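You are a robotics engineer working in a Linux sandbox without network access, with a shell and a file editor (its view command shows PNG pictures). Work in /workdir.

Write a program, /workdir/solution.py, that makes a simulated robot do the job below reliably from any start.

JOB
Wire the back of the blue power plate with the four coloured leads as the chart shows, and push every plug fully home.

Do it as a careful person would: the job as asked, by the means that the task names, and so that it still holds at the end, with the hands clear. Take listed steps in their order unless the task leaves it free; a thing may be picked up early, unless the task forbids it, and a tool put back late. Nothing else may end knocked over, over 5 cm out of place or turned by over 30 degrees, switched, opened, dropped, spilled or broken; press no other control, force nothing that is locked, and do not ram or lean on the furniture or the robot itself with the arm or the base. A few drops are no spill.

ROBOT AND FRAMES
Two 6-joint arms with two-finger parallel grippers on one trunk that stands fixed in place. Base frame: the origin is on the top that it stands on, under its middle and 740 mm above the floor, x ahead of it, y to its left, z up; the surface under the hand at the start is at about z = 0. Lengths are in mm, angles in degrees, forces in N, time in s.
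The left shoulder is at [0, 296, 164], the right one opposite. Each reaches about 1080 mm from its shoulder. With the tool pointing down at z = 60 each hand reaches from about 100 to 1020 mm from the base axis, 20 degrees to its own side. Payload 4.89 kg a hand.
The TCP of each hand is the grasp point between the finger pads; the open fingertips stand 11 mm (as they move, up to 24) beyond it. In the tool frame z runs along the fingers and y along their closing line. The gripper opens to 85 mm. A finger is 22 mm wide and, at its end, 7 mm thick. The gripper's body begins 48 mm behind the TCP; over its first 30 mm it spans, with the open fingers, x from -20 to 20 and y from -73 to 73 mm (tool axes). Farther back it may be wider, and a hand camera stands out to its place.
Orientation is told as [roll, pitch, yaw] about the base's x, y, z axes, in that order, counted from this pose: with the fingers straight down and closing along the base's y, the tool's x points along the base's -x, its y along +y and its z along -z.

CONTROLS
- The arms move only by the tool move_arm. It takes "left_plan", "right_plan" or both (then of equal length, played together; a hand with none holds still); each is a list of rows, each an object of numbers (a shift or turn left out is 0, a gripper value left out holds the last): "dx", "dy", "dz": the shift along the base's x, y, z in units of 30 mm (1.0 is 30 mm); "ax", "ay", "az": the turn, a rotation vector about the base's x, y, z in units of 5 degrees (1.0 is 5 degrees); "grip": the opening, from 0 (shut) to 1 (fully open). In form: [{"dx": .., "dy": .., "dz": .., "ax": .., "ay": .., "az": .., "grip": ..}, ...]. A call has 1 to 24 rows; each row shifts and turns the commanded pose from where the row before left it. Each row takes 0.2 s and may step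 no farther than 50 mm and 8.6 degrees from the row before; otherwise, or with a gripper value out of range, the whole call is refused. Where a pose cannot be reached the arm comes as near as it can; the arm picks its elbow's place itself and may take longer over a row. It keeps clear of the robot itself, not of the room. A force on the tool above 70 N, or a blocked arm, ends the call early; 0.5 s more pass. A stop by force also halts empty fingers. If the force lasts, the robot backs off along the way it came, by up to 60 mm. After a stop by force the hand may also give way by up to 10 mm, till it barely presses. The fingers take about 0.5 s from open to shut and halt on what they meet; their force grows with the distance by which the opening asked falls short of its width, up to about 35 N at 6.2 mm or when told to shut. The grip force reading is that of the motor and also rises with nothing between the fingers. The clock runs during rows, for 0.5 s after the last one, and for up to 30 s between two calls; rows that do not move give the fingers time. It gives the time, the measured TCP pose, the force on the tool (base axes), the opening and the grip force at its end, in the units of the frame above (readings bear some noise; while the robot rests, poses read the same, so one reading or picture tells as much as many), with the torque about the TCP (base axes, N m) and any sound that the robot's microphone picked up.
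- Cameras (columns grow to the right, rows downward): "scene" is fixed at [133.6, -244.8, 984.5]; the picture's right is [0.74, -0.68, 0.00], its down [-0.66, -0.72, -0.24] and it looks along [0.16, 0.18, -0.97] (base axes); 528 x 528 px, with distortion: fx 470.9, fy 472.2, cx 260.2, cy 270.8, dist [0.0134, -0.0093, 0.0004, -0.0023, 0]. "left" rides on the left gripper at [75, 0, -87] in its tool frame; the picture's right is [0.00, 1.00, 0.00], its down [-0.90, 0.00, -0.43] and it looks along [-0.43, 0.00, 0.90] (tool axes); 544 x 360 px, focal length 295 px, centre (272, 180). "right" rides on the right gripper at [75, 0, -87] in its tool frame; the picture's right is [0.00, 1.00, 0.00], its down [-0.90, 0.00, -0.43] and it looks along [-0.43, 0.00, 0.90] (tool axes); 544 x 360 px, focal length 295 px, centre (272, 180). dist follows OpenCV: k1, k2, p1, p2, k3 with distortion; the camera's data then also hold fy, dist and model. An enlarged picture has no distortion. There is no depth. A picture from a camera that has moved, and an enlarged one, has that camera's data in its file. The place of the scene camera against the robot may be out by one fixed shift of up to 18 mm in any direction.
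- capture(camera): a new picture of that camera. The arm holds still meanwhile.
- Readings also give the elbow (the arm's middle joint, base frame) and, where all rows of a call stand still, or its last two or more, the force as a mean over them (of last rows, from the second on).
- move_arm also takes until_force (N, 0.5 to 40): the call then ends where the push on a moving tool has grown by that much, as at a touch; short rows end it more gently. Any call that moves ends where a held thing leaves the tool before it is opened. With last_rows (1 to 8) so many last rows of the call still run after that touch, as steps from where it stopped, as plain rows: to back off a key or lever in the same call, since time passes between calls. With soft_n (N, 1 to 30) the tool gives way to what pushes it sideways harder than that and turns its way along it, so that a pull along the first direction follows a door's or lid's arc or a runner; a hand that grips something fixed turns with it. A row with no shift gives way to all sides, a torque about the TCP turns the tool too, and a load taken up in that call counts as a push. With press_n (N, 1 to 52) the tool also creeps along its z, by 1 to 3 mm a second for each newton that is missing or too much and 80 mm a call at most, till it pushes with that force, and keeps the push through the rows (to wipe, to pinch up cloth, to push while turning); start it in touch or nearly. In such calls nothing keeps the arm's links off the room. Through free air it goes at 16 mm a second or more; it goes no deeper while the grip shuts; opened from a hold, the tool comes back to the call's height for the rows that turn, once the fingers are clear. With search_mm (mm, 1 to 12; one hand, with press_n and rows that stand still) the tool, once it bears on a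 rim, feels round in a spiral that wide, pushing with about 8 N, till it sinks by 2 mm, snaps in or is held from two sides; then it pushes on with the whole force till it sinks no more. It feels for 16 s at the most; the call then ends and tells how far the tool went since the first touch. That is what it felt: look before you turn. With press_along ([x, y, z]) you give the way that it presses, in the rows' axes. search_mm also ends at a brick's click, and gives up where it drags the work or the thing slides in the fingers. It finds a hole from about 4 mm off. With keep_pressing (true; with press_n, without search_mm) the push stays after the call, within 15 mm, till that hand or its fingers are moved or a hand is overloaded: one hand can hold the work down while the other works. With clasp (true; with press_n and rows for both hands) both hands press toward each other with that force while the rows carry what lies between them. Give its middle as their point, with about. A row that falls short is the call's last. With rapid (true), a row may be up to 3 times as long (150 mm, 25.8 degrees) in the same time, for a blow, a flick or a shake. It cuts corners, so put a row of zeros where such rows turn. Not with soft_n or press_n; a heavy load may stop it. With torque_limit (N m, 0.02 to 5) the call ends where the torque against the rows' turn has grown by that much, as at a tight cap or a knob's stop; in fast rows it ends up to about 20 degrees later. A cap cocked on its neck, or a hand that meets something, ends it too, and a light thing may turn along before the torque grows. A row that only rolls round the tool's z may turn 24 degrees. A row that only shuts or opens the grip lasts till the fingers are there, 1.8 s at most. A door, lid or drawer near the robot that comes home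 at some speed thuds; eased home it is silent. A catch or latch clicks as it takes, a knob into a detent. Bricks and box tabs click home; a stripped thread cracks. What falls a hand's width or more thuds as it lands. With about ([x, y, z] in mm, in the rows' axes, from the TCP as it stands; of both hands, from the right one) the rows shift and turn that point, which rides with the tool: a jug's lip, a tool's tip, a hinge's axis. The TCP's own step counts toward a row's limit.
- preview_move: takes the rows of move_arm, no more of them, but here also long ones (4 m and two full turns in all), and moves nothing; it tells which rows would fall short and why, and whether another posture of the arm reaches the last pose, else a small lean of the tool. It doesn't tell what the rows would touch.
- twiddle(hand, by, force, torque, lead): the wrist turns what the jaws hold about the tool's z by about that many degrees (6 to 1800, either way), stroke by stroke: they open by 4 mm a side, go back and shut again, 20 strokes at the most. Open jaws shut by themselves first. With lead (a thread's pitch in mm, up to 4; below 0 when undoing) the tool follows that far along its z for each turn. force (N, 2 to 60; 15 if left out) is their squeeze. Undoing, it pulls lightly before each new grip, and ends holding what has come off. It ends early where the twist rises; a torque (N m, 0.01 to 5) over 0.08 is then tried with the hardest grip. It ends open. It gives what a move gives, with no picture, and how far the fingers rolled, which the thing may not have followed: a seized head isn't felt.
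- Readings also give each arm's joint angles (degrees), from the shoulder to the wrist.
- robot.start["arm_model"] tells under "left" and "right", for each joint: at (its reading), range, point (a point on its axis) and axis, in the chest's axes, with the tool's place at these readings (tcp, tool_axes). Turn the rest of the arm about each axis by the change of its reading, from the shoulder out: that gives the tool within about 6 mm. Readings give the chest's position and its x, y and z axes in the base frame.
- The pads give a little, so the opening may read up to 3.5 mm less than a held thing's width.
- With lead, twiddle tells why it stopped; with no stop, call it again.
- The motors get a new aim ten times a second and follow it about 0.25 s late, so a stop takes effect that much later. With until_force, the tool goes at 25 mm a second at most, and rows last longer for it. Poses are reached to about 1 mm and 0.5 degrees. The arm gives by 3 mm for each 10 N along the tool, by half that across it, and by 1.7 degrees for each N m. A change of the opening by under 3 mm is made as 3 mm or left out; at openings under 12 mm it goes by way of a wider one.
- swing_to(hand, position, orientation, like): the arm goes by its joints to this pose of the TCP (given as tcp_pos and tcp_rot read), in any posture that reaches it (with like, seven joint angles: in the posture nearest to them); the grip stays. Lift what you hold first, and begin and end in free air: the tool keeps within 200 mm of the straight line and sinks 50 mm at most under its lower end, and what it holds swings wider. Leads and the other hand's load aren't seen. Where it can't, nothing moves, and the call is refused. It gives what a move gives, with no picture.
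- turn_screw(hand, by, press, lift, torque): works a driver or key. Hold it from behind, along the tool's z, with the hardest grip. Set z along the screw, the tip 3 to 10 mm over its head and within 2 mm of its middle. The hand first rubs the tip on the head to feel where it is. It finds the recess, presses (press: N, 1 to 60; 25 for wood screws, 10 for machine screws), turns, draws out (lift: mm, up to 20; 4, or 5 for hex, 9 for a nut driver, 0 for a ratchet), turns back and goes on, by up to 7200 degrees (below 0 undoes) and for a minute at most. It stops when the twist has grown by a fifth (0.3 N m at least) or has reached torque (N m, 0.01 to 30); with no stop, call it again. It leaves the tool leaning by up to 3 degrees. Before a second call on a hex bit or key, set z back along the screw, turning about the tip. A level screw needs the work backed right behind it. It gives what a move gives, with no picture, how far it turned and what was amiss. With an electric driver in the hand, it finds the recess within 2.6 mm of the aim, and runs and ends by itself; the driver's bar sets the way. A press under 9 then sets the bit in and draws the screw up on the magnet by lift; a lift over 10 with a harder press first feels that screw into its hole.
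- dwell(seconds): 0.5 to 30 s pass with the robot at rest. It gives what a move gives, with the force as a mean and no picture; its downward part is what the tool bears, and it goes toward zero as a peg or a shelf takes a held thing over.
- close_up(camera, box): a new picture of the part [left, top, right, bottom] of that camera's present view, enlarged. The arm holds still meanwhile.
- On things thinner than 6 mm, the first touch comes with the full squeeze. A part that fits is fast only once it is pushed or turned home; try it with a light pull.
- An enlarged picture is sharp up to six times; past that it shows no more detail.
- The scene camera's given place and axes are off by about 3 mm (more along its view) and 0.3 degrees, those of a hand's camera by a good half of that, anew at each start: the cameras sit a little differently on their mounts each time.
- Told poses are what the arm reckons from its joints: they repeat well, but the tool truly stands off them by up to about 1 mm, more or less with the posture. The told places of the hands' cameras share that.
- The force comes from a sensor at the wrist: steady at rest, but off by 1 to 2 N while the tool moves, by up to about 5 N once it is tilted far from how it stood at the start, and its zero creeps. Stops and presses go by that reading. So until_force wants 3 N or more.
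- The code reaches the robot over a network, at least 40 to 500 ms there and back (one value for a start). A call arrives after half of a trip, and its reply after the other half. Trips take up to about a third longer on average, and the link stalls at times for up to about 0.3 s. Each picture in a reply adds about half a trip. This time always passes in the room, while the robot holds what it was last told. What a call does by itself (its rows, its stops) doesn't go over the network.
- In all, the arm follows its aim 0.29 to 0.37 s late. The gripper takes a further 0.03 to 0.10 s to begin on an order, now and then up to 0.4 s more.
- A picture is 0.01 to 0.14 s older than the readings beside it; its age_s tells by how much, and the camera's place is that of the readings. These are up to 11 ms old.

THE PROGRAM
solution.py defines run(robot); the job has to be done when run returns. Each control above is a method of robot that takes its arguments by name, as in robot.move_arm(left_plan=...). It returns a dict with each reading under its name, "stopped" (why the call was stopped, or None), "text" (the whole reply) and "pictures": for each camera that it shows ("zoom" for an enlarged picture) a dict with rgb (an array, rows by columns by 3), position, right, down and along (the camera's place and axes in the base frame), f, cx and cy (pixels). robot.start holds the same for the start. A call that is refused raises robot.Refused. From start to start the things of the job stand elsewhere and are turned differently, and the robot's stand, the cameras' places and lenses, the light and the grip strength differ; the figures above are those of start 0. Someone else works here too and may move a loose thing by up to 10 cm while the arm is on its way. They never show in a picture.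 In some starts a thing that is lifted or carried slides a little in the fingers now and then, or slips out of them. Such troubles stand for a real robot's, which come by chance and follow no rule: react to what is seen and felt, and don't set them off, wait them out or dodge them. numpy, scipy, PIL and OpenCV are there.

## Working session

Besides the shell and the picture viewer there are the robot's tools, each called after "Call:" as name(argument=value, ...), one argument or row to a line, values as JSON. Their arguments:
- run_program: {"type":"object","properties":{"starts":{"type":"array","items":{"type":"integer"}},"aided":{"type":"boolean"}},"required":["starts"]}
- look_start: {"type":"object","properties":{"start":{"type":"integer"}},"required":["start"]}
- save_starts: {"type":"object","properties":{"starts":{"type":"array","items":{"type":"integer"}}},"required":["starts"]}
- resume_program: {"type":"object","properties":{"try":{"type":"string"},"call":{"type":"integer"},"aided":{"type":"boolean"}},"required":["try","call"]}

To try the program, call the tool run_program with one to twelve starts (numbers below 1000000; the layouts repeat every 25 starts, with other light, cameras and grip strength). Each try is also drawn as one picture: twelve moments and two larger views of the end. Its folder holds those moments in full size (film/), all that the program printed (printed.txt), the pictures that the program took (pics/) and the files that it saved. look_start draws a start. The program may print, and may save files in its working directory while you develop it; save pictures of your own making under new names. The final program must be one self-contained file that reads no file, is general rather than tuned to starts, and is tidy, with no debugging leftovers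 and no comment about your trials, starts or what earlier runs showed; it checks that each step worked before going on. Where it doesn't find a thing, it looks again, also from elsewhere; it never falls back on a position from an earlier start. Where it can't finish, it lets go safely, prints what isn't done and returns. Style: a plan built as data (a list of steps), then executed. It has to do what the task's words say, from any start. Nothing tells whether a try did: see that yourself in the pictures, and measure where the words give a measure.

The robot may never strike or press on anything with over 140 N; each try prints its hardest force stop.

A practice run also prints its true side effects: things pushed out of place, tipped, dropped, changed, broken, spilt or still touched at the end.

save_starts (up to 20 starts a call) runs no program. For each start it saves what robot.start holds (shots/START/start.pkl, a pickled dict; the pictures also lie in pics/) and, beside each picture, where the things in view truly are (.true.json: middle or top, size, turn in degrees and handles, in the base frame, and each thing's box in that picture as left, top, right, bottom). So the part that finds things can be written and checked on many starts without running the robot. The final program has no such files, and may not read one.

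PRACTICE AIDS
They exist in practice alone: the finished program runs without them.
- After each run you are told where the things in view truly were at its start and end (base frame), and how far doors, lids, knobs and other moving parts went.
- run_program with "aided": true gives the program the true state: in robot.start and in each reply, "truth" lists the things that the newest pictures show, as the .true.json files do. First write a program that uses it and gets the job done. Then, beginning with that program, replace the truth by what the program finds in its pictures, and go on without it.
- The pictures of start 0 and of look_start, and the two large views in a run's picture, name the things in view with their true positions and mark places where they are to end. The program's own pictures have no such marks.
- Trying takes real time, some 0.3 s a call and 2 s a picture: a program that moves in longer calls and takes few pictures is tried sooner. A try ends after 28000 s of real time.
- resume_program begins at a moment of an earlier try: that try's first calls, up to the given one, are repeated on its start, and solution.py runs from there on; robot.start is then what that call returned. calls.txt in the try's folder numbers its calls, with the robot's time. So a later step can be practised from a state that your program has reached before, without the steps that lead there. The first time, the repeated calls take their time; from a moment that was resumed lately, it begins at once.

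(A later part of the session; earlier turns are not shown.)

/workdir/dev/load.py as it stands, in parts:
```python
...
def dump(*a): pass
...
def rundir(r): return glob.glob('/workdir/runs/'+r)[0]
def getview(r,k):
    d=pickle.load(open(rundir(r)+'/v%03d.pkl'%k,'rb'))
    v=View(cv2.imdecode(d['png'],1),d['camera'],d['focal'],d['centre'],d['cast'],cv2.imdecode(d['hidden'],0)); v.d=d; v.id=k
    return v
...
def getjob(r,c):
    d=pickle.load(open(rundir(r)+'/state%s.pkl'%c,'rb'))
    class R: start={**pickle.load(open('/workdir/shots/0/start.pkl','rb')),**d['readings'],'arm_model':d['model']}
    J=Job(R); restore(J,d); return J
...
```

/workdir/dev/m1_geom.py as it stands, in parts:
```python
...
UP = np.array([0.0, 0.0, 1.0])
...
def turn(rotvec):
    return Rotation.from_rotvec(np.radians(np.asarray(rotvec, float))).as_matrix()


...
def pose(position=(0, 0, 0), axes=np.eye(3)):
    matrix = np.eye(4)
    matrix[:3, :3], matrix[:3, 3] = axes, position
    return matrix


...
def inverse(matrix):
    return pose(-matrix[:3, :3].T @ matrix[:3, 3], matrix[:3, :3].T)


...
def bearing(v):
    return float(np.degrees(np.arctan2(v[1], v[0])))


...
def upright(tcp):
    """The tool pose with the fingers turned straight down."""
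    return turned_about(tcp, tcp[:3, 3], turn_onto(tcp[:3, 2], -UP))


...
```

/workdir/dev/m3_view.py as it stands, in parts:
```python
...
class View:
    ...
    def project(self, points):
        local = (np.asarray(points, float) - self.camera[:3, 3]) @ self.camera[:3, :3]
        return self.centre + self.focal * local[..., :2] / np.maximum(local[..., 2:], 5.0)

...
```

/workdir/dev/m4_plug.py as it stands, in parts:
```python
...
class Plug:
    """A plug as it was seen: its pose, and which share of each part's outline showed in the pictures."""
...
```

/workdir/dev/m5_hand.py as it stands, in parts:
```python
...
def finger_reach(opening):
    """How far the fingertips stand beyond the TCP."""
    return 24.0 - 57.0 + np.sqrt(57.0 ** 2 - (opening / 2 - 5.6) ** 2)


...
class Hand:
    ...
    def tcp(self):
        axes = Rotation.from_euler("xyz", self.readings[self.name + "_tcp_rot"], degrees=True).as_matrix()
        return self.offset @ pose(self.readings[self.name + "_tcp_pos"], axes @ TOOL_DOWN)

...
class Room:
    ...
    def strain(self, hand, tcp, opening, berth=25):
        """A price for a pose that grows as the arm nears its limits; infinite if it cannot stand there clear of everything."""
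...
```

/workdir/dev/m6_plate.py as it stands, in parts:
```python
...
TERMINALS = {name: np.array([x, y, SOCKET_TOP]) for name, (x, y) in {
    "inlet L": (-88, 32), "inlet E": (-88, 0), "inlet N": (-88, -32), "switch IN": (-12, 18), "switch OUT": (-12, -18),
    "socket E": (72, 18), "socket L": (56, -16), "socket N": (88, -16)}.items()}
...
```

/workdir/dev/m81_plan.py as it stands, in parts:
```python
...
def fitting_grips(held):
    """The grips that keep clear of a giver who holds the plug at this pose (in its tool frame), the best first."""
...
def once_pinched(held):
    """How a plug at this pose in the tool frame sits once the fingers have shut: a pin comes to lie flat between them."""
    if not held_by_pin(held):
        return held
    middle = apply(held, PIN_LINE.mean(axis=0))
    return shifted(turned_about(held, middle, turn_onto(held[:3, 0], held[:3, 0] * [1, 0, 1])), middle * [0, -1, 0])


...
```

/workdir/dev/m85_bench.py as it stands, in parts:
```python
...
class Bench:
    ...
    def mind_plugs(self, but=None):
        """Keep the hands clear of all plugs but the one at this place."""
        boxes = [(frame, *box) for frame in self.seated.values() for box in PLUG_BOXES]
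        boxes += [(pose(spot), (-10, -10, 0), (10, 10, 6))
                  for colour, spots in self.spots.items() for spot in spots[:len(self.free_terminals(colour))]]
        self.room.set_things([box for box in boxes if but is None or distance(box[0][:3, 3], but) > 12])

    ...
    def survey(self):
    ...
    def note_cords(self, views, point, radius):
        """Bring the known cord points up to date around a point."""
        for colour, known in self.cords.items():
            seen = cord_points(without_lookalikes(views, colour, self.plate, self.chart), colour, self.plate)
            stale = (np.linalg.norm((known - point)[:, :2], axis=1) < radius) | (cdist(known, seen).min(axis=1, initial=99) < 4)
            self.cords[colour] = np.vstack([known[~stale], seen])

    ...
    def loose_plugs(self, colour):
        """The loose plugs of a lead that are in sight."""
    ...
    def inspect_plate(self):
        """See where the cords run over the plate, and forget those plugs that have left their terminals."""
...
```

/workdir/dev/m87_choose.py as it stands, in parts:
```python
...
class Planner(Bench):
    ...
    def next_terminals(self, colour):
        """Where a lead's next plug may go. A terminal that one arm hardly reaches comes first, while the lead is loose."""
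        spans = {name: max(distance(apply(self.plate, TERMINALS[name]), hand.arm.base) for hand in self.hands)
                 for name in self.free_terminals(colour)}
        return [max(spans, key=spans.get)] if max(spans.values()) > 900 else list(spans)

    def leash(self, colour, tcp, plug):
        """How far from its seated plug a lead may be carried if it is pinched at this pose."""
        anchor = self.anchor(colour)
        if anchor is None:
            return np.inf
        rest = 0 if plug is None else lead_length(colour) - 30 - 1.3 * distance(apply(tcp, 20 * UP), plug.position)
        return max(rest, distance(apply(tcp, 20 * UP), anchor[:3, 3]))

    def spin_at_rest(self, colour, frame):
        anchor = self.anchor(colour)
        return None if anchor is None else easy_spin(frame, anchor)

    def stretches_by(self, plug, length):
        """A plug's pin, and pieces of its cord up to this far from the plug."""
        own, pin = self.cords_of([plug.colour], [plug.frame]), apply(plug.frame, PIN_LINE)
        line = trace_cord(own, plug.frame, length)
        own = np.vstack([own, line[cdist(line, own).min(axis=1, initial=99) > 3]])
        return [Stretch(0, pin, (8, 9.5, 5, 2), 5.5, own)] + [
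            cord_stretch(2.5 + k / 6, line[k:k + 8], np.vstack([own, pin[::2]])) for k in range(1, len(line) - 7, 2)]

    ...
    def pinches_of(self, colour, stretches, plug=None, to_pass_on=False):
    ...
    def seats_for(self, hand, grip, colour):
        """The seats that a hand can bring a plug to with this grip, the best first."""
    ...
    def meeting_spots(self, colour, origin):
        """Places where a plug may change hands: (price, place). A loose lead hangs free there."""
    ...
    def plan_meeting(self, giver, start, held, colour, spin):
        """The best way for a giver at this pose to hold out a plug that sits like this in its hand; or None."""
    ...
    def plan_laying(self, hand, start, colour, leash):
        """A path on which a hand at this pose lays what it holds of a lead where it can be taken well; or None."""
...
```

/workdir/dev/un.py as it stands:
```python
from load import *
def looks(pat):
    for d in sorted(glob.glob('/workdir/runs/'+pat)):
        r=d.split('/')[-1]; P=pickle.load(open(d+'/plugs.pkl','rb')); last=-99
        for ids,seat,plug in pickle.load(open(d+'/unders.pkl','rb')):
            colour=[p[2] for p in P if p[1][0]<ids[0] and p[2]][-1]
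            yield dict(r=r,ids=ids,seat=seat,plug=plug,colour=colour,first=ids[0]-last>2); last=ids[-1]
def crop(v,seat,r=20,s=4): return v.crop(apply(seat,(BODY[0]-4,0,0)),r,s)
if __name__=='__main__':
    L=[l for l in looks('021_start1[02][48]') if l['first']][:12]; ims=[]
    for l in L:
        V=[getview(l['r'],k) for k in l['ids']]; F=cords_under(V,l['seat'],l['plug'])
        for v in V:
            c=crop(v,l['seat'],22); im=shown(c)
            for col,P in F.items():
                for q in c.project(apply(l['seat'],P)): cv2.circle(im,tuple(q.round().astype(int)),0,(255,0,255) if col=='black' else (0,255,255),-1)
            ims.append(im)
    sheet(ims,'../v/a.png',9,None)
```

```bash
cd /workdir/dev; cat > d1.py <<'E'
import load
from load import *
def setup(r,c,nth=None):
    J=getjob(r,c); P=pickle.load(open(rundir(r)+'/plugs.pkl','rb')); plugs=[]; ks=[]; on=False
    for l in open(rundir(r)+'/log.txt'):
        m=re.match(r' *[\d.]+ c(\d+) w\d+ +(.*)',l)
        if not m: continue
        if m[2].startswith('STEP'):
            if on and int(m[1])>c: break
            on=int(m[1])==c
        if on and m[2].startswith('examine') and 'None' not in m[2] and float(m[2].split('] ')[1].split()[1])>0.55: ks.append(int(re.findall(r'\d+',m[2])[0]))
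    for k in ks:
        title,ids,colour,frame,sh=[p for p in P if k in p[1]][0]
        plugs.append(Plug(colour,frame,sh)); J.note_cords([getview(r,i) for i in ids],frame[:3,3],80)
    J.spots[colour]=[p.position for p in plugs]
    return J,plugs,colour
def mapimg(J,f='/workdir/v/a.png',pts=()):
    g=J.room.ground; im=cv2.applyColorMap(np.clip(g*2+30*(g>0),0,255).astype(np.uint8),cv2.COLORMAP_JET)
    for p in [h.arm.base for h in J.hands]+list(pts):
        q=(np.array(p[:2])-J.room.CORNER)/2; cv2.circle(im,(int(q[1]),int(q[0])),4,(255,255,255),-1)
    cv2.imwrite(f,im[::-1,::-1])
if __name__=='__main__':
    J,plugs,colour=setup(sys.argv[1],int(sys.argv[2]))
    print(J.plate[:3,3],bearing(J.plate[:,0]),[p.position for p in plugs], J.next_terminals(colour))
    mapimg(J,pts=[p.position for p in plugs])
    for p in plugs:
        for k in J.pinches_of(colour,J.stretches_by(p,65),p,True):
            J.mind_plugs(but=p.position)
            held=once_pinched(inverse(k.tcp)@p.frame)
            print(k.hand.name,round(k.price,1),k.tcp[:3,3],[(round(g.price,1),len(J.seats_for(k.hand.partner,g,colour))) for g in itertools.islice(fitting_grips(held),4)],
               J.plan_meeting(k.hand,k.tcp,held,colour,J.spin_at_rest(colour,p.frame) or 0) is not None, J.plan_laying(k.hand,k.tcp,colour,J.leash(colour,k.tcp,p)) is not None)
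    print([(round(a,1),b.round()) for a,b in J.meeting_spots(colour,plugs[0].position)])
E
python3 d1.py 022_start142 51
```

```text
[ 338.74 -516.75   -0.02] -90.13026557129072 [array([ 199.54, -786.65,    7.79]), array([ 133.  , -771.44,    7.07])] ['socket L']
park [-60. 100.   6.]
right 7.9 [ 220.58 -806.49   25.88] [(np.float64(0.5), 0), (np.float64(0.5), 0), (np.float64(1.0), 0), (np.float64(1.0), 0)] False True
park [-60. 100.   6.]
right 6.1 [ 222.67 -805.12   25.38] [(np.float64(0.5), 0), (np.float64(0.5), 0), (np.float64(0.6), 0), (np.float64(0.6), 0)] False True
park [-60. 100.   6.]
right 1.6 [ 145.62 -792.88   24.91] [(np.float64(0.0), 0), (np.float64(0.0), 0), (np.float64(0.2), 0), (np.float64(0.2), 0)] False True
park [-60. 100.   6.]
right 0.6 [ 145.62 -792.88   24.91] [(np.float64(0.0), 0), (np.float64(0.0), 0), (np.float64(0.2), 0), (np.float64(0.2), 0)] False True
[(np.float64(3.4), array([ 394., -217.,  328.])), (np.float64(3.7), array([ 394., -367.,  328.])), (np.float64(4.2), array([ 448., -517.,  328.])), (np.float64(4.6), array([ 283., -666.,  328.])), (np.float64(4.7), array([ 448., -667.,  328.])), (np.float64(5.0), array([ 229., -216.,  328.])), (np.float64(6.6), array([ 283., -516.,  328.])), (np.float64(7.8), array([ 229., -366.,  328.]))]
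```

```bash
cd /workdir/dev; cat > rp.py <<'E'
"""replay(r,c): job whose looks return the stored views of the step starting at call c"""
import load
from load import *
from d1 import mapimg
def replay(r,c):
    J=getjob(r,c); ks=[]; on=False
    for l in open(rundir(r)+'/log.txt'):
        m=re.match(r' *[\d.]+ c(\d+) w\d+ +(.*)',l)
        if not m: continue
        if m[2].startswith('STEP'):
            if on and int(m[1])>c: break
            on=int(m[1])==c
        if on and m[2].startswith('view'): ks.append(int(m[2].split()[1]))
    it=iter(ks)
    def look(hands,point,span,cost,width=None):
        k=next(it,None)
        if k is None: print('no more views'); return None
        v=getview(r,k); q=v.project(point)
        if not (0<q[0]<v.rgb.shape[1] and 0<q[1]<v.rgb.shape[0]): print('view',k,'off',q)
        return v
    J.rig.look=look
    return J
E
cat > d2.py <<'E'
from rp import *
J=replay(sys.argv[1],int(sys.argv[2])); colour=sys.argv[3]
J.survey(); J.inspect_plate(); plugs=J.loose_plugs(colour)
pickle.dump((J.spots,J.cords,J.room.bench,[(p.colour,p.frame,p.shown) for p in plugs]),open('/tmp/d2.pkl','wb'))
for p in plugs:
    for k in J.pinches_of(colour,J.stretches_by(p,65),p,True):
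        J.mind_plugs(but=p.position)
        held=once_pinched(inverse(k.tcp)@p.frame); t=time.time()
        print(k.hand.name,round(k.price,1),k.tcp[:3,3],[(round(float(g.price),1),len(J.seats_for(k.hand.partner,g,colour))) for g in itertools.islice(fitting_grips(held),4)],
           J.plan_meeting(k.hand,k.tcp,held,colour,J.spin_at_rest(colour,p.frame) or 0) is not None, J.plan_laying(k.hand,k.tcp,colour,J.leash(colour,k.tcp,p)) is not None,time.time()-t)
mapimg(J,pts=[p.position for p in plugs])
E
python3 d2.py 022_start142 51 yellow
```

```text
spots yellow [(272, -136, 7, 0.8), (255, -205, 7, 0.67)]
spots black [(134, 124, 6, 0.8), (77, 126, 7, 0.8), (114, -37, 72, 0.35), (-11, 34, 48, 0.33), (-16, -34, 48, 0.29), (141, 3, 17, 0.25)]
spots red [(-209, -98, 7, 0.8), (-58, 109, 9, 0.8)]
spots green [(4, -153, 8, 0.86), (-171, 62, 8, 0.75)]
right 7.9 [ 220.58 -806.49   25.88] [(0.5, 0), (0.5, 0), (1.0, 0), (1.0, 0)] False False 0.9512524604797363
right 6.1 [ 222.67 -805.12   25.38] [(0.5, 0), (0.5, 0), (0.6, 0), (0.6, 0)] False False 0.9339950084686279
right 1.6 [ 145.62 -792.88   24.91] [(0.0, 0), (0.0, 0), (0.2, 0), (0.2, 0)] False False 0.936920166015625
right 0.6 [ 145.62 -792.88   24.91] [(0.0, 0), (0.0, 0), (0.2, 0), (0.2, 0)] False False 0.9448535442352295
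```

View /workdir/v/a.png

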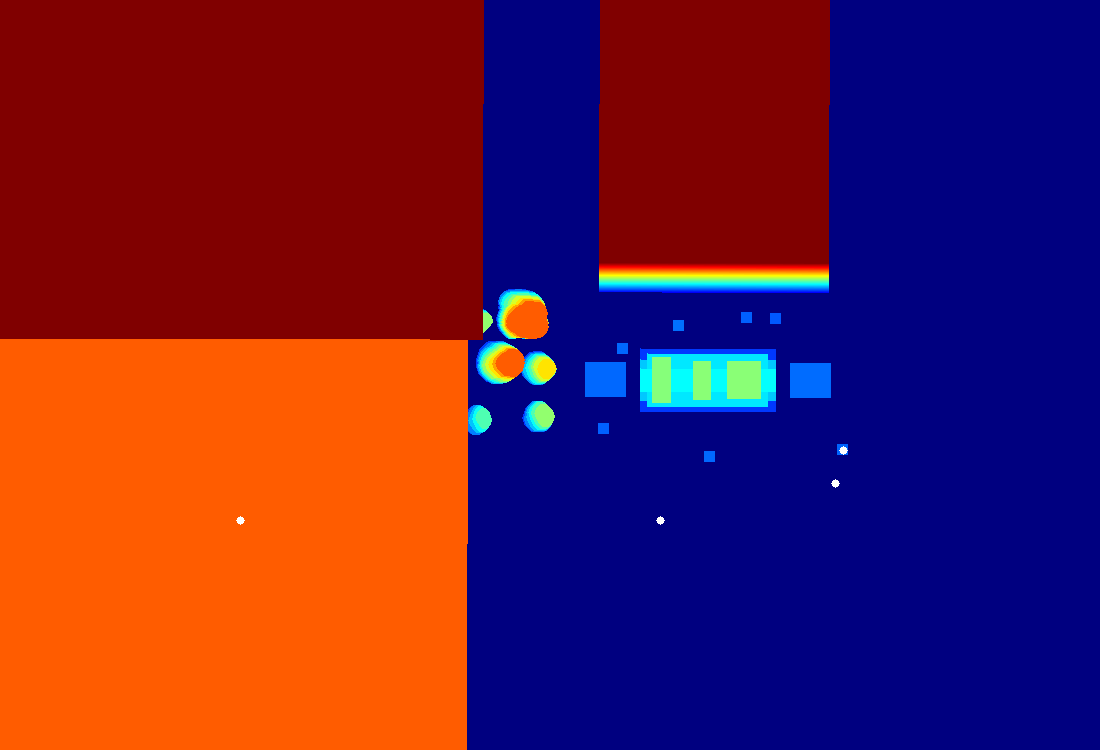

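```bash
cd /workdir/dev; cat > d3.py <<'E'
from rp import *
J=getjob('022_start142',51); J.spots,J.cords,J.room.bench,P=pickle.load(open('/tmp/d2.pkl','rb')); plugs=[Plug(*p) for p in P]; colour='yellow'
p=plugs[1]; k=J.pinches_of(colour,J.stretches_by(p,65),p,True)[1]; J.mind_plugs(but=p.position)
fs=J.free_spots
def spy(c,cost):
    for s in fs(c,cost):
        ends=[pose(s + (finger_reach(0) + 10) * UP, turn(swing * UP) @ upright(k.tcp)[:3, :3]) for swing in range(0, 360, 45)]
        print(s[:2].round(),sum(J.room.strain(k.hand,e,19)<np.inf for e in ends),end=' | '); yield s
J.free_spots=spy
print(J.plan_laying(k.hand,k.tcp,colour,np.inf) is not None)
E
python3 d3.py; python3 lg.py 022_start147 480 1100 | cut -c1-260
```

```text
[ 199. -236.] 0 | [ 184. -236.] 0 | [ 214. -236.] 0 | [ 259. -257.] 0 | [ 274. -257.] 0 | [ 229. -236.] 0 | [ 244. -237.] 0 | [ 244. -257.] 0 | [ 169. -236.] 0 | [ 259. -237.] 0 | [ 184. -256.] 0 | [ 199. -256.] 0 | [ 229. -256.] 0 | [ 214. -256.] 0 | [ 154. -236.] 0 | [ 169. -256.] 0 | [ 274. -277.] 0 | [ 139. -236.] 0 | [ 154. -256.] 0 | [ 169. -276.] 0 | [ 184. -276.] 0 | [ 124. -236.] 0 | [ 109. -236.] 0 | [ 139. -256.] 0 | [ 154. -276.] 0 | [ 169. -296.] 0 | [ 274. -337.] 0 | [ 199. -276.] 0 | [ 124. -256.] 0 | [ 154. -296.] 0 | False
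022_start147 ex118:0.79(-40,136,9) ex121:0.87(-202,155,5) {R p0.1 [-40 136] PIN23 t0 m2.3 [-100 110] s0} o3.9 P(40,130) s-15o12.5 inletL75 ins(2,-0,-1)S pr-0.3 
c566 RED2: ex139:0.89(-13,147,6) {L p0.3 [-13 148] PIN22 t14 LAY} o3.9 !c614 laid left [20. 130. 40.] 3.9 
c616 RED2: ex152:0.82(2,120,7) {L p0.0 [2 121] PIN22 t2 LAY} o3.9 !c665 laid left [-220. 115. 40.] 3.9 
c667 RED2: ex165:0.82(-184,108,8) {R p2.0 [-184 108] PIN22 t8 LAY} o3.9 <c713 rce': 9 0.0  1 : the held thing left the tool> !c713 laid right [-209. 111. 50.] 0.0 
c715 RED2: ex178:0.83(-183,108,7) {R p3.5 [-184 109] PIN22 t6 LAY} o3.9 !c760 laid right [-140. 130. 40.] 3.9 
c762 RED2: ex191:0.79(-82,152,7) {L p0.3 [-82 153] PIN22 t12 LAY} o3.9 !c808 laid left [20. 130. 40.] 3.9  pr-0.3  ex204:0.80(0,121,8) {R p2.2 [1 121] PIN-22 t2 LAY} o3.9 !c862 laid right [-40. 160. 40.] 3.9  ex217:0.78(-75,186,8)~ {L p5.7 [-75 186] cord31 t19
c963 GREEN1: ex243:0.89(-15,22,56) ex246:0.80(-60,108,6) {R p0.0 [-16 22] PIN22 t1 m1.6 [-100 110] s0} o3.9 bp250:0.80[-3,1,-1,-4,1,0] held250:0.78[-3,2,-1,-11,1,0] P(-80,130) s-15o12.5 socketE105 ins(2,0,-1)S pr-0.2 
c1059 GREEN2: ex266:0.66(-112,135,9)~ {L p0.2 [-113 136] PIN22 t4 m4.6 [-100 110] s-15}
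```

```bash
cd /workdir/dev; python3 d2.py 022_start147 566 red; cat > d3.py <<'E'
from rp import *
J=getjob('022_start147',566); J.spots,J.cords,J.room.bench,P=pickle.load(open('/tmp/d2.pkl','rb')); plugs=[Plug(*p) for p in P]; colour='red'
print(J.plate[:3,3],bearing(J.plate[:,0]),{k:round(bearing((inverse(J.plate)@v)[:,1])) for k,v in J.seated.items()})
print(TERMINALS)
print([(round(float(a),1),b.round()) for a,b in J.meeting_spots(colour,plugs[0].position)])
E
python3 d3.py;python3 lg.py 022_start147 1100 2000 | cut -c1-400
```

```text
spots yellow [(12, -60, 32, 0.26)]
spots black [(-108, 29, 71, 0.49), (-13, 39, 71, 0.49), (-138, 17, 25, 0.47), (-2, -33, 51, 0.43), (-114, 43, 61, 0.43), (-22, -35, 84, 0.41)]
spots red [(-14, 148, 6, 0.75)]
spots green [(-17, 23, 58, 0.83), (-61, 108, 9, 0.75)]
left 3.7 [461.21 -80.49  26.22] [(1.7, 0), (1.7, 0), (2.0, 0), (2.0, 0)] False True 0.2488563060760498
left 1.9 [460.16 -85.    26.87] [(0.0, 0), (0.0, 0), (0.2, 0), (0.2, 0)] False True 0.22101140022277832
right 3.0 [461.21 -80.49  26.22] [(1.7, 0), (1.7, 0), (2.0, 0), (2.0, 0)] False True 0.24612116813659668
right 1.9 [460.16 -85.    26.87] [(0.0, 0), (0.0, 0), (0.2, 0), (0.2, 0)] False True 0.23238658905029297
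[304.37 -67.54  -0.15] -93.62666455682235 {'socket L': -105, 'switch OUT': -105, 'inlet N': -105, 'socket N': -165, 'inlet L': 75}
{'inlet L': array([-88.,  32.,  50.]), 'inlet E': array([-88.,   0.,  50.]), 'inlet N': array([-88., -32.,  50.]), 'switch IN': array([-12.,  18.,  50.]), 'switch OUT': array([-12., -18.,  50.]), 'socket E': array([72., 18., 50.]), 'socket L': array([ 56., -16.,  50.]), 'socket N': array([ 88., -16.,  50.])}
[(1.9, array([414., -75., 150.])), (2.2, array([420.,  25., 150.])), (2.7, array([362., -21., 150.])), (2.8, array([ 356., -121.,  150.])), (3.1, array([427., 125., 150.])), (3.4, array([369.,  79., 150.])), (3.6, array([304., -68., 150.])), (4.0, array([311.,  32., 150.])), (4.8, array([317., 132., 150.])), (4.9, array([253., -14., 150.]))]
022_start147 o3.9 s0 inletE135 ins(2,0,0)S pr0.1(+2.1)  pr-0.1  pr-0.3 
c1151 LOOK THE PLATE OVER:  pr-0.5  <c1169 press_n 0.0  5 : passed its limit at 75 N (the readings are from after the stop)> pr1.8 !seen278:0.64,z-0.5  pr0.0  pr-0.2 
c1189 RED2: ex290:0.81(-223,98,11)~ {R p3.6 [-223 99] PIN22 t0 m7.8 [-100 110] s30} o3.9 s30 switchIN105 ins(3,2,3)? ins(-0,-1,2)S pr-0.4(+4.4)  pr-0.5  pr-0.5  pr-0.4  pr-0.3 
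c1304 LOOK THE PLATE OVER:  pr-0.4  pr-0.3(+2.7) !seen306:0.68,z-0.5  pr-0.5  pr-0.2 
c1342 DRAW THE HANDS CLEAR:
```

View /workdir/v/a.png

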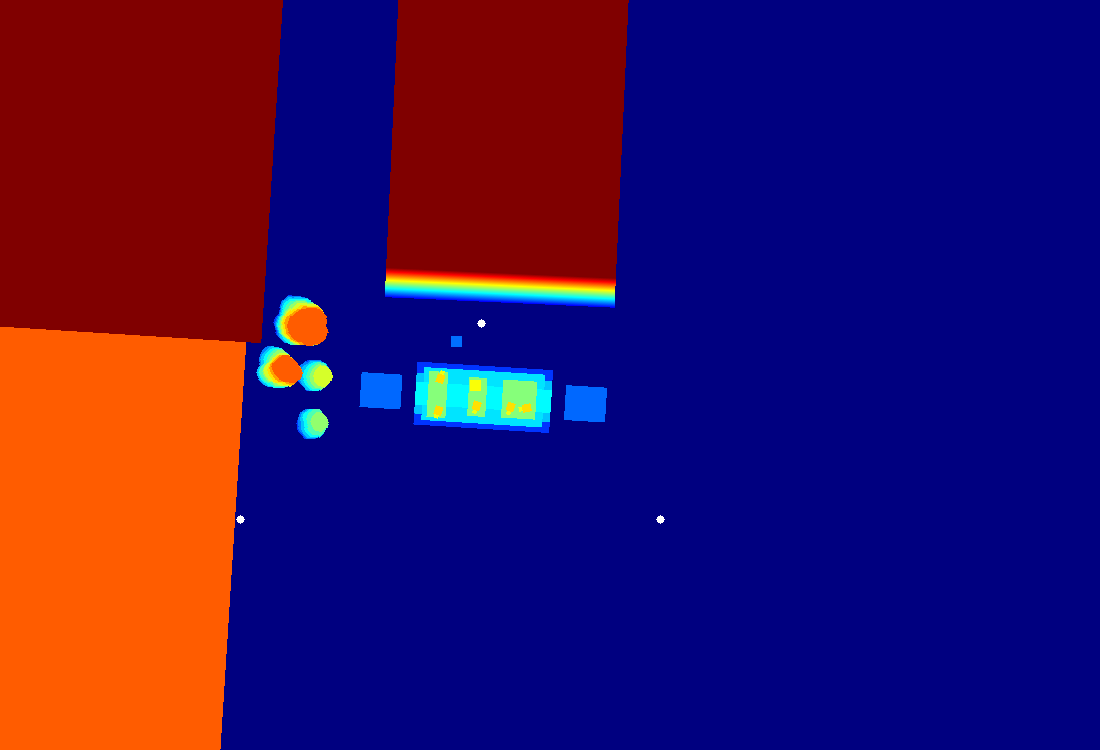

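```bash
cd /workdir/dev; python3 lg.py 022_start131 | grep -n "RED" | cut -c1-600; python3 lg.py 022_start131 | tail -3 | cut -c1-500; echo; python3 lg.py 022_start142 | grep -v "cannot get at" | cut -c1-500 | tail -22; cat sv.py show.py un2.py; ls /workdir/runs/022_start142 | grep -v "^v[0-9]\|^state"
```

```text
7:c448 RED1: ex110:0.79(-260,-42,5) ex113:0.71(-301,-52,5) {L p10.8 [-301 -53] cord22 t15 o14 m2.8 [-150 55] s15} o2.4 held117:0.72[-16,8,-6,29,48,-28] P(-20,130) s60 inletL60 ins(-0,-0,-1)S pr-0.8(+0.9) 
8:c545 RED2: ex133:0.61(0,169,7)~ ex136:0.69(1,169,6)~ {R p7.4 [2 170] cord4 t15 m4.8 [0 110] s0} bg139:0.37[1,-1,-1,0,-2,3] o0.0 !c599 the fingers did not close on the cord 
9:c599 RED2: ex149:0.68(14,159,10)~ {L p5.3 [14 160] cord20 t35 o14 LAY} o2.0 !c647 laid left [-240. 115. 40.] 2.0 
10:c649 RED2: ex162:0.70(-216,104,5) {R p0.0 [-217 104] PIN22 t2 m3.8 [-100 110] s0} o4.0 s0 switchIN105 U168/3:r0.54 !c723 unwind 90.0 U172/3:r0.24 ins(0,1,1)S pr0.0(+2.0)  pr-0.4  pr-0.2(+1.9) !seen175:0.74,z0.6 
c969 LOOK THE PLATE OVER:  pr-0.4  pr-0.4  pr-0.5  pr-0.5  pr-0.3  pr0.4(+1.2) !seen228:0.77,z0.4 
c1017 LOOK THE PLATE OVER: 
c1026 DRAW THE HANDS CLEAR:

c33 MAP THE BENCH: 
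c1815 RED1: ex612:0.74(-60,109,6) ex615:0.69(-207,-99,6) {L p1.9 [-208 -99] PIN22 t2 m4.8 [-300 55] s-15} o4.0 P(-60,100) !c1877 MISSED False 22.4 P(-60,100) s-15 switchIN105 ins(1,1,1)S pr0.3(+1.3) 
c1917 RED2: ex634:0.49(-92,120,6)~ ex637:0.58(-91,120,6)~ {R p0.6 [-73 117] TUG0 t11 LAY} o1.6 !c1979 laid right [-20. 115. 40.] 1.6 
c1981 RED2: ex652:0.66(-79,116,10)~ {R p7.2 [-79 117] cord27 t14 o14 m8.1 [-100 110] s45} o1.9 held656:0.75[1,5,9,-43,-13,16] held659:0.65[-1,1,-4,10,1,2] s15 inletL-15 ins(1,0,-1)S pr-0.1  pr-0.1  pr-0.0 
c2086 GREEN1: ex675:0.60(-52,-117,5) ex678:0.90(-52,-117,5) ex681:0.57(-56,117,5) ex684:0.80(-57,117,5) {L p12.9 [-52 -118] cord-36 t19 o14 m5.2 [-300 55] s0} o1.9 held688:0.76[6,12,-32,49,20,21] P(-180,70) s-15 socketE105 ins(2,1,-0)S pr-0.2 
c2202 GREEN2: ex704:0.62(-176,98,5) ex707:0.90(-176,98,5) {R p3.5 [-177 99] PIN22 t0 m7.3 [-150 110] s-15} <c2253 rce': 7 22.1  3 : changed> o0.0(dz3) !c2256 the fingers did not close on the cord 
c2256 GREEN2: ex720:0.63(-179,103,6) ex723:0.90(-179,103,6) {R p5.7 [-179 103] PIN-22 t0 m7.5 [-150 110] s-15} <c2307 rce': 7 22.4  3 : changed> o4.0(dz3) held727:0.72[-4,-5,2,2,0,18] TW-114 s-15 inletE-135 NRr U731/1:r0.00 ins(-1,1,0)S pr0.1  pr0.1  pr0.1 
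c2353 LOOK THE PLATE OVER: 
c2362 YELLOW1: ex744:0.74(270,-138,7) ex747:0.74(255,-205,7) P(-160,70) {R p0.0 [255 -206] PIN22 t4 LAY} o4.0 P(-160,70) !c2417 laid right [-180. 70. 40.] 4.0 
c2419 YELLOW1: ex760:0.62(-128,89,10)~ ex763:0.82(-129,89,10)~ ex766:0.65(-194,108,12)~ {L p2.0 [-195 108] PIN19 t22 m5.4 [-300 110] s15} o4.0 bp770:0.67[0,0,2,8,2,-1] P(60,-140) s15 socketL-90 ins(-1,-0,0)S pr0.0 
c2519 YELLOW2: ex784:0.78(70,-181,11)~ {R p7.2 [71 -182] cord24 t30 m15.9 [-50 -0] s15} o1.6 held788:0.70[-5,2,-4,24,59,-7] !c2576 laid right [200. -110. 40.] 1.6 !c2578 the plug cannot be handed over 
c2578 YELLOW2: ex800:0.75(154,-88,7)~ {R p3.6 [155 -88] PIN23 t14 m12.3 [0 55] s30} o4.0 TW99 bp805:0.86[0,2,-1,-5,0,0] bp806:0.85[0,2,-1,-4,0,0] !c2631 laid right [140. -125. 40.] 4.0 !c2633 the plug cannot be handed over 
c2633 YELLOW2: ex816:0.65(138,-152,9)~ ex819:0.90(138,-151,8)~ {R p0.7 [138 -152] PIN22 t15 m16.9 [0 55] s15} o4.0 bp823:0.78[2,2,0,0,0,-1] held823:0.72[3,2,0,1,1,-1] !c2701 laid right [-26. 43. 103.] 4.0 !c2703 the plug cannot be handed over 
c2703 YELLOW2: ex837:0.68(-51,75,8)~ {L p7.0 [-52 75] cord29 t23 o14 m17.7 [-50 55] s0} o1.6 held841:0.76[19,2,9,152,39,-1] TW-557 s15 switchOUT-90 ins(2,1,1)S pr-0.1  pr-0.1  pr0.0 
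c2799 BLACK1: ex857:0.68(75,126,6) ex860:0.67(132,122,7) P(-160,70) {R p0.0 [76 127] PIN22 t1 LAY} o4.0 P(-160,70) !c2854 laid right [-180. 70. 40.] 4.0 
c2856 BLACK1: ex873:0.49(-157,49,11)~ ex876:0.72(-157,49,11)~ ex879:0.69(-100,121,6) {L p6.3 [-100 121] cord29 t15 o14 m5.1 [-300 110] s15} o1.9 held883:0.72[-17,4,-3,48,142,-7] !c2932 laid left [-240. -95. 40.] 1.9 !c2934 the plug cannot be handed over 
c2934 BLACK1: ex895:0.72(-204,-121,6) ex898:0.64(-300,39,7) ex901:0.82(-300,38,5) {L p7.5 [-204 -122] cord-30 t1 m5.2 [-300 55] s15} o1.6 held905:0.72[-11,2,-1,36,148,-12] P(-180,-80) s30 socketN-30 U909/2:r0.00 ins(-0,-1,0)S pr-0.0 
c3042 BLACK2: PV NRr ex920:0.68(-94,-113,5) {R p13.7 [-95 -114] cord24 t21 m9.0 [-100 55] s15} o1.6 held924:0.75[13,10,12,64,-160,49] held927:0.56[23,17,0,119,78,-27] held930:0.72[-1,-5,8,-52,-44,145] !c3122 laid right [240. -110. 40.] 1.6 !c3124 the plug cannot be handed over 
c3124 BLACK2: ex942:0.76(264,-112,8)~ {R p5.5 [264 -112] cord29 t17 m13.8 [0 55] s30} o1.9 held946:0.74[8,6,4,40,-115,22] !c3180 laid right [300. -65. 40.] 1.9 !c3182 the plug cannot be handed over 
c3182 BLACK2: ex958:0.71(244,-57,7) {R p0.0 [244 -57] PIN22 t4 m14.6 [50 -0] s-15} o4.0 TW261 s-15o12.8 inletN-135 NRr U964/1:r0.00 ins(-1,1,-0)S pr0.2  pr0.4  pr-0.2  pr-0.2  pr0.2  pr0.1(+1.0) !seen965:0.79,z-0.2  pr-0.2 
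c3292 LOOK THE PLATE OVER:  pr0.1  pr-0.3 
c3311 DRAW THE HANDS CLEAR:
from load import *
# sv.py TITLE RUN:id,id ... : fitted plugs drawn on their views
ims=[];labs=[]
for a in sys.argv[2:]:
    r,ks=a.split(':'); ks=eval(ks+',')
    for p in pickle.load(open(rundir(r)+'/plugs.pkl','rb')):
        if p[0].startswith(sys.argv[1]) and p[1][0] in ks:
            for k in (p[1]*3)[:3]:
                class Q: colour=p[2]; frame=p[3]; position=p[3][:3,3]
                ims.append(draw(getview(r,k),Q,size=200,r=30)); labs.append('%s/%d'%(r[-3:],k))
sheet(ims,'../v/a.png',min(6,len(ims)),labs)
from load import *
r=sys.argv[1]; ids=[]
for a in sys.argv[2:]:
    ids+=list(range(int(a.split('-')[0]),int(a.split('-')[-1])+1))
import os
ids=[k for k in ids if os.path.exists(rundir(r)+'/v%03d.pkl'%k)]
ims=[shown(getview(r,k)) for k in ids]; cols=3 if len(ims)<=9 else 4 if len(ims)<=20 else 6
f=3/cols
sheet([cv2.resize(i,None,fx=f,fy=f,interpolation=cv2.INTER_AREA) for i in ims],'/workdir/v/a.png',cols,ids)
from un import *
L=list(looks(sys.argv[1]))
for l in L:
    l['res']=cord_under([getview(l['r'],k) for k in l['ids']],l['seat'],l['plug'])
pickle.dump(L,open('/tmp/looks.pkl','wb'))
for f in (True,False): print(np.histogram([l['res'][0] for l in L if l['first']==f],[-9,0.05,.1,.15,.2,.25,.3,.4,.5,.6,.7,.8,1.1])[0])
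bench.pkl
calls.txt
film
film.png
log.txt
pics
plugs.pkl
printed.txt
solution.py
unders.pkl
```

```bash
cd /workdir/dev; cat m7_survey.py
```

```text
# ---------------------------------------------------------------- the bench around the plate

COLOURS = ("red", "yellow", "black", "green")
CHART_HALF_WIDTH, CHART_SLOPE, CHART_HEIGHT = 210.0, 1.8, 265.0
BLOCK = ((-40, -34, 0), (40, 34, 14.5))     # the wooden block beyond each end of the plate
BLOCK_HOLES = [(x, y) for x in (-22, 22) for y in (-20, 20)]


def bench_cast(views, plate):
    """A camera's colour cast, from the bare wood beside the plate."""
    spots = apply(plate, lattice(range(-150, 151, 10), (-115, -100, -85, 85, 100, 115), [0]).reshape(-1, 3))
    tints = [view.sample(chroma_of(view.rgb), view.project(spots))[view.shows(spots)] for view in views]
    return np.median(np.vstack(tints), axis=0) - WOOD_CHROMA


def mosaic(views, images, frame, xs, ys, height):
    """The mean of several views' images on a level of a frame, and how many views show each cell."""
    shown = [1 - view.flatten(view.hidden, frame, xs, ys, height, 1.0) for view in views]
    total = sum(share * view.flatten(image, frame, xs, ys, height) for share, view, image in zip(shown, views, images))
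    return total / np.maximum(sum(shown), 0.5), sum(shown)


def darkness(view, size):
    """How much darker than their surroundings the things under so many pixels across are, from 0 to 1."""
    light = cv2.GaussianBlur(view.rgb, (0, 0), 0.7).max(axis=2).astype(np.float32) + 12
    return 1 - light / cv2.morphologyEx(light, cv2.MORPH_CLOSE, disk(size / 2))


def find_chart(views, plate):
    """The frame at the middle of the chart's foot, with y pointing away from the plate."""
    xs, ys, best = np.arange(-420, 380, 4.0), np.arange(85, 330, 2.0), (-np.inf, None)
    whites = [view.mask("white") for view in views]
    for angle in range(-14, 15):
        frame = plate @ pose(axes=turn(angle * UP))
        white = mosaic(views, whites, frame, xs, ys, 0)[0]
        edge = ndimage.correlate1d(white, [-1] * 6 + [1] * 6, axis=1)
        edge = ndimage.gaussian_filter1d(ndimage.uniform_filter1d(edge, int(CHART_HALF_WIDTH / 2), axis=0), 2, axis=0)
        i, j = np.unravel_index(edge.argmax(), edge.shape)
        best = max(best, (edge[i, j], frame @ pose([xs[i], ys[j] - 2, 0])), key=lambda option: option[0])
    return best[1]


def find_block(views, plate, end):
    """The frame of the wooden block at one end of the plate, from its four holes."""
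    xs, ys = end * 205 + np.arange(-60, 61.0), np.arange(-65, 66.0)
    dark = cv2.GaussianBlur(mosaic(views, [darkness(view, 9) for view in views], plate, xs, ys, BLOCK[1][2])[0], (0, 0), 1.2)
    ring = disk(7).copy()
    ring[2:-2, 2:-2] &= 1 - disk(5)
    dots = np.clip(dark - cv2.dilate(dark, ring), 0, 0.25)
    score = cv2.GaussianBlur(sum(ndimage.shift(dots, hole, order=0) for hole in BLOCK_HOLES), (0, 0), 1.5)
    i, j = np.unravel_index(score.argmax(), score.shape)
    return plate @ pose([xs[i], ys[j], 0])


def without_lookalikes(views, colour, plate, chart):
    """Copies of the views with those parts of the chart and the plate hidden that have a lead's colour."""
    copies = []
    for view in views:
        alike = np.zeros_like(view.hidden)
        if colour == "black":
            for low, high in PLATE_BOXES[:2]:
                view.paint(alike, apply(plate, box_corners(np.subtract(low, (2, 2, 0)), np.add(high, (2, 2, 0)))))
            for low, high in PLATE_BOXES[2:]:
                view.paint(alike, apply(plate, box_corners((low[0] + 1, low[1] + 1, 30), np.subtract(high, (1, 1, 0)))), 0)
        radius = {"black": 3.5, "yellow": 7.0}.get(colour)
        for hole in HOLES if radius else ():
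            view.paint(alike, apply(plate, hole + box_corners((-radius, -radius, 0), (radius, radius, 0))))
        face = [(side * (CHART_HALF_WIDTH + 5), z / CHART_SLOPE, z) for side in (-1, 1) for z in (0, CHART_HEIGHT)]
        view.paint(alike, apply(chart, face))
        copies.append(View(view.rgb, view.camera, view.focal, view.centre, view.cast, view.hidden | alike))
    return copies


def clutter_heights(views, plate, xs, ys):
    """How high things other than the leads can stand on the bench, given where the views see bare wood."""
    bare = []
    for view in views:
        lit = darkness(view, 55 * bench_scale(view)) < 0.22
        vivid = ramp(chroma_of(view.rgb)[..., 1] - view.cast[1], 0.7, 0.9)
        leads = np.max([view.mask("red") * lit, view.mask("yellow") * lit * vivid, view.mask("green")], axis=0)
        leads = cv2.dilate(leads, disk(2)) > 0.8
        wood = (cv2.GaussianBlur(view.mask("wood"), (0, 0), 0.8) > 0.5) & lit
        bare.append(cv2.morphologyEx((wood | leads).astype(np.uint8), cv2.MORPH_OPEN, disk(2)))
    heights, standing = np.zeros((len(xs), len(ys))), True
    for level in np.arange(0, LOW, LOW / 10):
        share, count = mosaic(views, bare, plate, xs, ys, level)
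        solid = ((share * count < 0.6) & (count > 1.5)).astype(np.uint8)
        standing = standing & (cv2.morphologyEx(solid, cv2.MORPH_OPEN, disk(6 if level == 0 else 3)) > 0)
        heights[standing] = level + LOW / 10
        standing = cv2.dilate(standing.astype(np.uint8), disk(1)) > 0
    labels = cv2.connectedComponents((heights > 0).astype(np.uint8))[1]
    floor = np.isin(labels, labels[xs > xs[-1] - 100]) & (np.bincount(labels.ravel())[labels] > 2500)
    return cv2.dilate(np.where(floor, 0, heights), disk(6))


def bench_heights(cells, views, plate, chart):
    """The height of the chart and the clutter at each of these places. Unseen places count as taken."""
    xs, ys = np.arange(-480, 560, 2.0), np.arange(-340, 260, 2.0)
    clutter = clutter_heights(without_lookalikes(views, None, plate, chart), plate, xs, ys)
    clutter[np.ix_(np.abs(xs) < 185, np.abs(ys) < 110)] = 0
    u, v, _ = np.moveaxis(apply(inverse(plate), cells), 2, 0)
    heights = ndimage.map_coordinates(clutter, [(u - xs[0]) / 2, (v - ys[0]) / 2], order=0)
    heights[u < xs[0]] = LOW
    heights[(u < xs[0] + 30) & (v > 80)] = TALL
    x, y, _ = np.moveaxis(apply(inverse(chart), cells), 2, 0)
    sheet = (np.abs(x) < CHART_HALF_WIDTH + 20) & (y > -25)
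    heights[sheet] = np.clip((y[sheet] + 6) * CHART_SLOPE * 1.06, 0, TALL)
    return heights


def bench_scale(view):
    return view.scale(view.on_level(np.array(view.hidden.shape[::-1]) / 2, 10))


def place_on_rays(view, pixels, others, top):
    """For each pixel, the point on its ray that best meets the marked pixels of other views, and the miss in mm.

    others pairs each view with its map of distances to the marked pixels.
    """
    heights = np.arange(1, top, 1.0)
    points = np.stack([view.on_level(pixels, height) for height in heights], axis=1)
    total = count = 0
    for other, distances in others:
        spots = other.project(points)
        shown = other.sample(other.hidden, spots, 1.0) < 0.5
        total, count = total + shown * np.minimum(other.sample(distances, spots), 6), count + shown
    miss = (total + 0.6) / (count + 0.3) + np.zeros(points.shape[:2])
    best, rows = (miss + 0.004 * heights).argmin(axis=1), np.arange(len(pixels))
    return points[rows, best], miss[rows, best]


def distances_to(marks, view):
    """For each pixel, how far it lies from the marked ones in mm; a little below zero inside them."""
    outside, inside = (cv2.distanceTransform(part, cv2.DIST_L2, 5) for part in (1 - marks, marks))
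    return np.minimum(outside, 999) / bench_scale(view) - np.minimum(inside, 1.5 * bench_scale(view)) / bench_scale(view)


def cord_pixels(view, colour):
    """Marks for the pixels that show a cord of this colour, and pixels a few mm apart along its middle."""
    scale = bench_scale(view)
    share = view.mask(colour)
    if colour == "black":
        share = ramp(cv2.GaussianBlur(share, (0, 0), 0.7 * scale), 0.1, 0.4)
        if scale < 1:       # from afar, a black cord takes on the colour of the wood
            share = np.maximum(share, 1 - cv2.dilate(sum(view.mask(other) for other in ("red", "yellow", "green", "blue")), disk(1)))
        share = share * ramp(darkness(view, 9 * scale), 0.2, 0.45)
    marks = ((cv2.GaussianBlur(share, (0, 0), 0.4 * scale) > 0.5) & (view.hidden == 0)).astype(np.uint8)
    depth = cv2.GaussianBlur(cv2.distanceTransform(marks, cv2.DIST_L2, 5), (0, 0), 0.4 * scale)
    pixels = np.argwhere((depth > 0.9 * scale) & (depth > cv2.dilate(depth, np.ones((3, 3))) - 0.3))[:, ::-1]
    return marks, pixels[np.unique(pixels // (1.5 * scale), axis=0, return_index=True)[1]][:20000]


def cord_points(views, colour, plate):
    """Points on the lead of this colour, about 3 mm apart."""
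    marks, middles = zip(*(cord_pixels(view, colour) for view in views))
    maps, found = [distances_to(mark, view) for mark, view in zip(marks, views)], [np.zeros((0, 3))]
    for view, pixels in zip(views, middles):
        if len(pixels):
            points, miss = place_on_rays(view, pixels, [pair for pair in zip(views, maps) if pair[0] is not view], 125)
            found.append(points[miss < 0.5])
    points = np.vstack(found)
    if colour == "black":
        local = apply(inverse(plate), points)
        printed = [np.all((local > np.subtract(low, 2)) & (local < np.add(high, (2, 2, 1.2))), axis=1) for low, high in PLATE_BOXES]
        points = points[~np.any(printed, axis=0)]
    kept, tree = np.ones(len(points), bool), cKDTree(points)
    for first, second in sorted(tree.query_pairs(2.5)):
        kept[second] &= not kept[first]
    points = points[kept]
    gaps = cdist(points, points)
    pieces = connected_components(gaps < 9)[1]
    return points[np.isin(pieces, pieces[np.any((pieces[:, None] == pieces) & (gaps > 22), axis=1)])]


@functools.cache
def arcs_under():
    """The ways in which a short length of cord can run under a plug that hovers over its terminal, in the frame of its seat."""
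    s, arcs = np.linspace(-12, 12, 13), []
    for aside, bend, height, slope in itertools.product(np.arange(0.1, 8, 1.5), np.linspace(-0.1, 0.1, 6), (2, 4, 6, 8), range(-40, 41, 20)):
        run, rise = np.outer(heading(slope)[:2], s)
        arcs.append(np.column_stack([BODY[0] - np.maximum(2, height + rise), np.sin(bend * run) / bend, aside + (1 - np.cos(bend * run)) / bend]))
    return np.vstack([np.array(arcs) @ turn([angle, 0, 0]) for angle in range(0, 360, 15)])


def cord_under(views, seat, plug):
    """The likeliest cord between a terminal and the plug over it: (how well it shows, colour, its shift from the hole)."""
    arcs = apply(seat, arcs_under())
    ayes, noes = {colour: [] for colour in COLOURS}, 0
    for view in views:
        view = view.crop(apply(seat, (BODY[0], 0, 0)), 30, 4)
        for part in PARTS.values():
            view.hide(apply(plug, (part[:, None] + 0.8 * BALL).reshape(-1, 3)))
        pixels, marks = view.project(arcs), {colour: cord_pixels(view, colour)[0] for colour in COLOURS}
        marks["yellow"] &= chroma_of(view.rgb)[..., 1] - view.cast[1] > 1.05
        marks = {colour: cv2.morphologyEx(mark, cv2.MORPH_OPEN, disk(3)) for colour, mark in marks.items()}
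        covered = cv2.morphologyEx(np.minimum(sum(marks.values()) + view.hidden, 1), cv2.MORPH_CLOSE, disk(3))
        noes = noes + (1 - view.sample(covered, pixels, 1.0)).mean(axis=1)
        view.paint(marks["black"], apply(seat, (BODY[0], 0, 0) + BALL * (0, 4, 4)), 0)
        for colour in COLOURS:
            ayes[colour].append(view.sample(marks[colour], pixels).mean(axis=1))
    scores = {colour: np.sort(shares + [0 * noes], axis=0)[-2] - 2 * noes for colour, shares in ayes.items()}
    colour = max(COLOURS, key=lambda colour: scores[colour].max())
    return scores[colour].max(), colour, arcs[scores[colour].argmax(), 6] - apply(seat, (BODY[0], 0, 0))


def trace_cord(points, frame, length):
    """The line of a plug's cord in steps of 3 mm, from its boot on as far as it can be followed through these points."""
    line, way = list(apply(frame, [(BOOT_X, y, 0) for y in (7, 10, 13)])), frame[:3, 1]
    while 3 * len(line) < length:
        offsets = points - line[-1]
        gaps, ahead = np.linalg.norm(offsets, axis=1), unit(offsets) @ way
        misfit = np.where((gaps > 3.5) & (ahead > 0.1), gaps + 14 * (1 - ahead), np.inf)
        if misfit.min(initial=np.inf) < 24:
            way = unit(np.exp(-misfit / 2.5) @ offsets)
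        elif len(line) > 8:
            break
        line.append(np.maximum(line[-1] + 3 * way, (-np.inf, -np.inf, 2.2)))
    return np.array(line)


def plug_spots(views, colour):
    """Places that may hold a plug of this colour, each with the share of the views that agree on it."""
    marks, middles = [], []
    for view in views:
        scale = bench_scale(view)
        solid = ((cv2.GaussianBlur(view.mask(colour), (0, 0), scale) > 0.5) & (view.hidden == 0)).astype(np.uint8)
        depth = cv2.GaussianBlur(cv2.distanceTransform(solid, cv2.DIST_L2, 5), (0, 0), 1.5 * scale) / scale
        peaks = (depth > 4.0) & (depth < 10.5) & (depth >= cv2.dilate(depth, disk(9 * scale)))
        labels = cv2.connectedComponents((depth > 3.6).astype(np.uint8))[1]
        peaks &= np.bincount(labels.ravel())[labels] < 420 * scale ** 2
        marks.append(cv2.dilate(peaks.astype(np.uint8), disk(2 * scale)))
        middles.append(np.argwhere(peaks)[:, ::-1])
    maps, found = [distances_to(mark, view) for mark, view in zip(marks, views)], []
    for view, pixels in zip(views, middles):
        if len(pixels):
            found += zip(*place_on_rays(view, pixels, [pair for pair in zip(views, maps) if pair[0] is not view], 85))
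    spots = []
    for point, _ in sorted(found, key=lambda sighting: sighting[1]):
        if all(distance(point, spot) > 14 for spot, _ in spots):
            votes = [view.sample(gaps, view.project(point[None]))[0] < 5 for view, gaps in zip(views, maps) if view.shows(point)[0]]
            spots.append((point, sum(votes) / (len(votes) + 1)))
    return spots
```

```bash
cd /workdir/dev; python3 show.py 022_start131 168-177 228-230; cp ../v/a.png ../v/b.png; grep -n "view" ../runs/022_start142/log.txt | tail -3; python3 show.py 022_start142 730-734 963-970
```

```text
2880:4472.4 c3295 w6016    view 968 right [ 337.93 -515.37  369.75] [-0. -0. -1.] 461
2882:4474.6 c3298 w6018    view 969 right [ 468.93 -440.53  332.53] [-0.41 -0.24 -0.88] 461
2884:4476.8 c3301 w6020    view 970 right [ 468.53 -590.68  332.99] [-0.41  0.23 -0.88] 461
```

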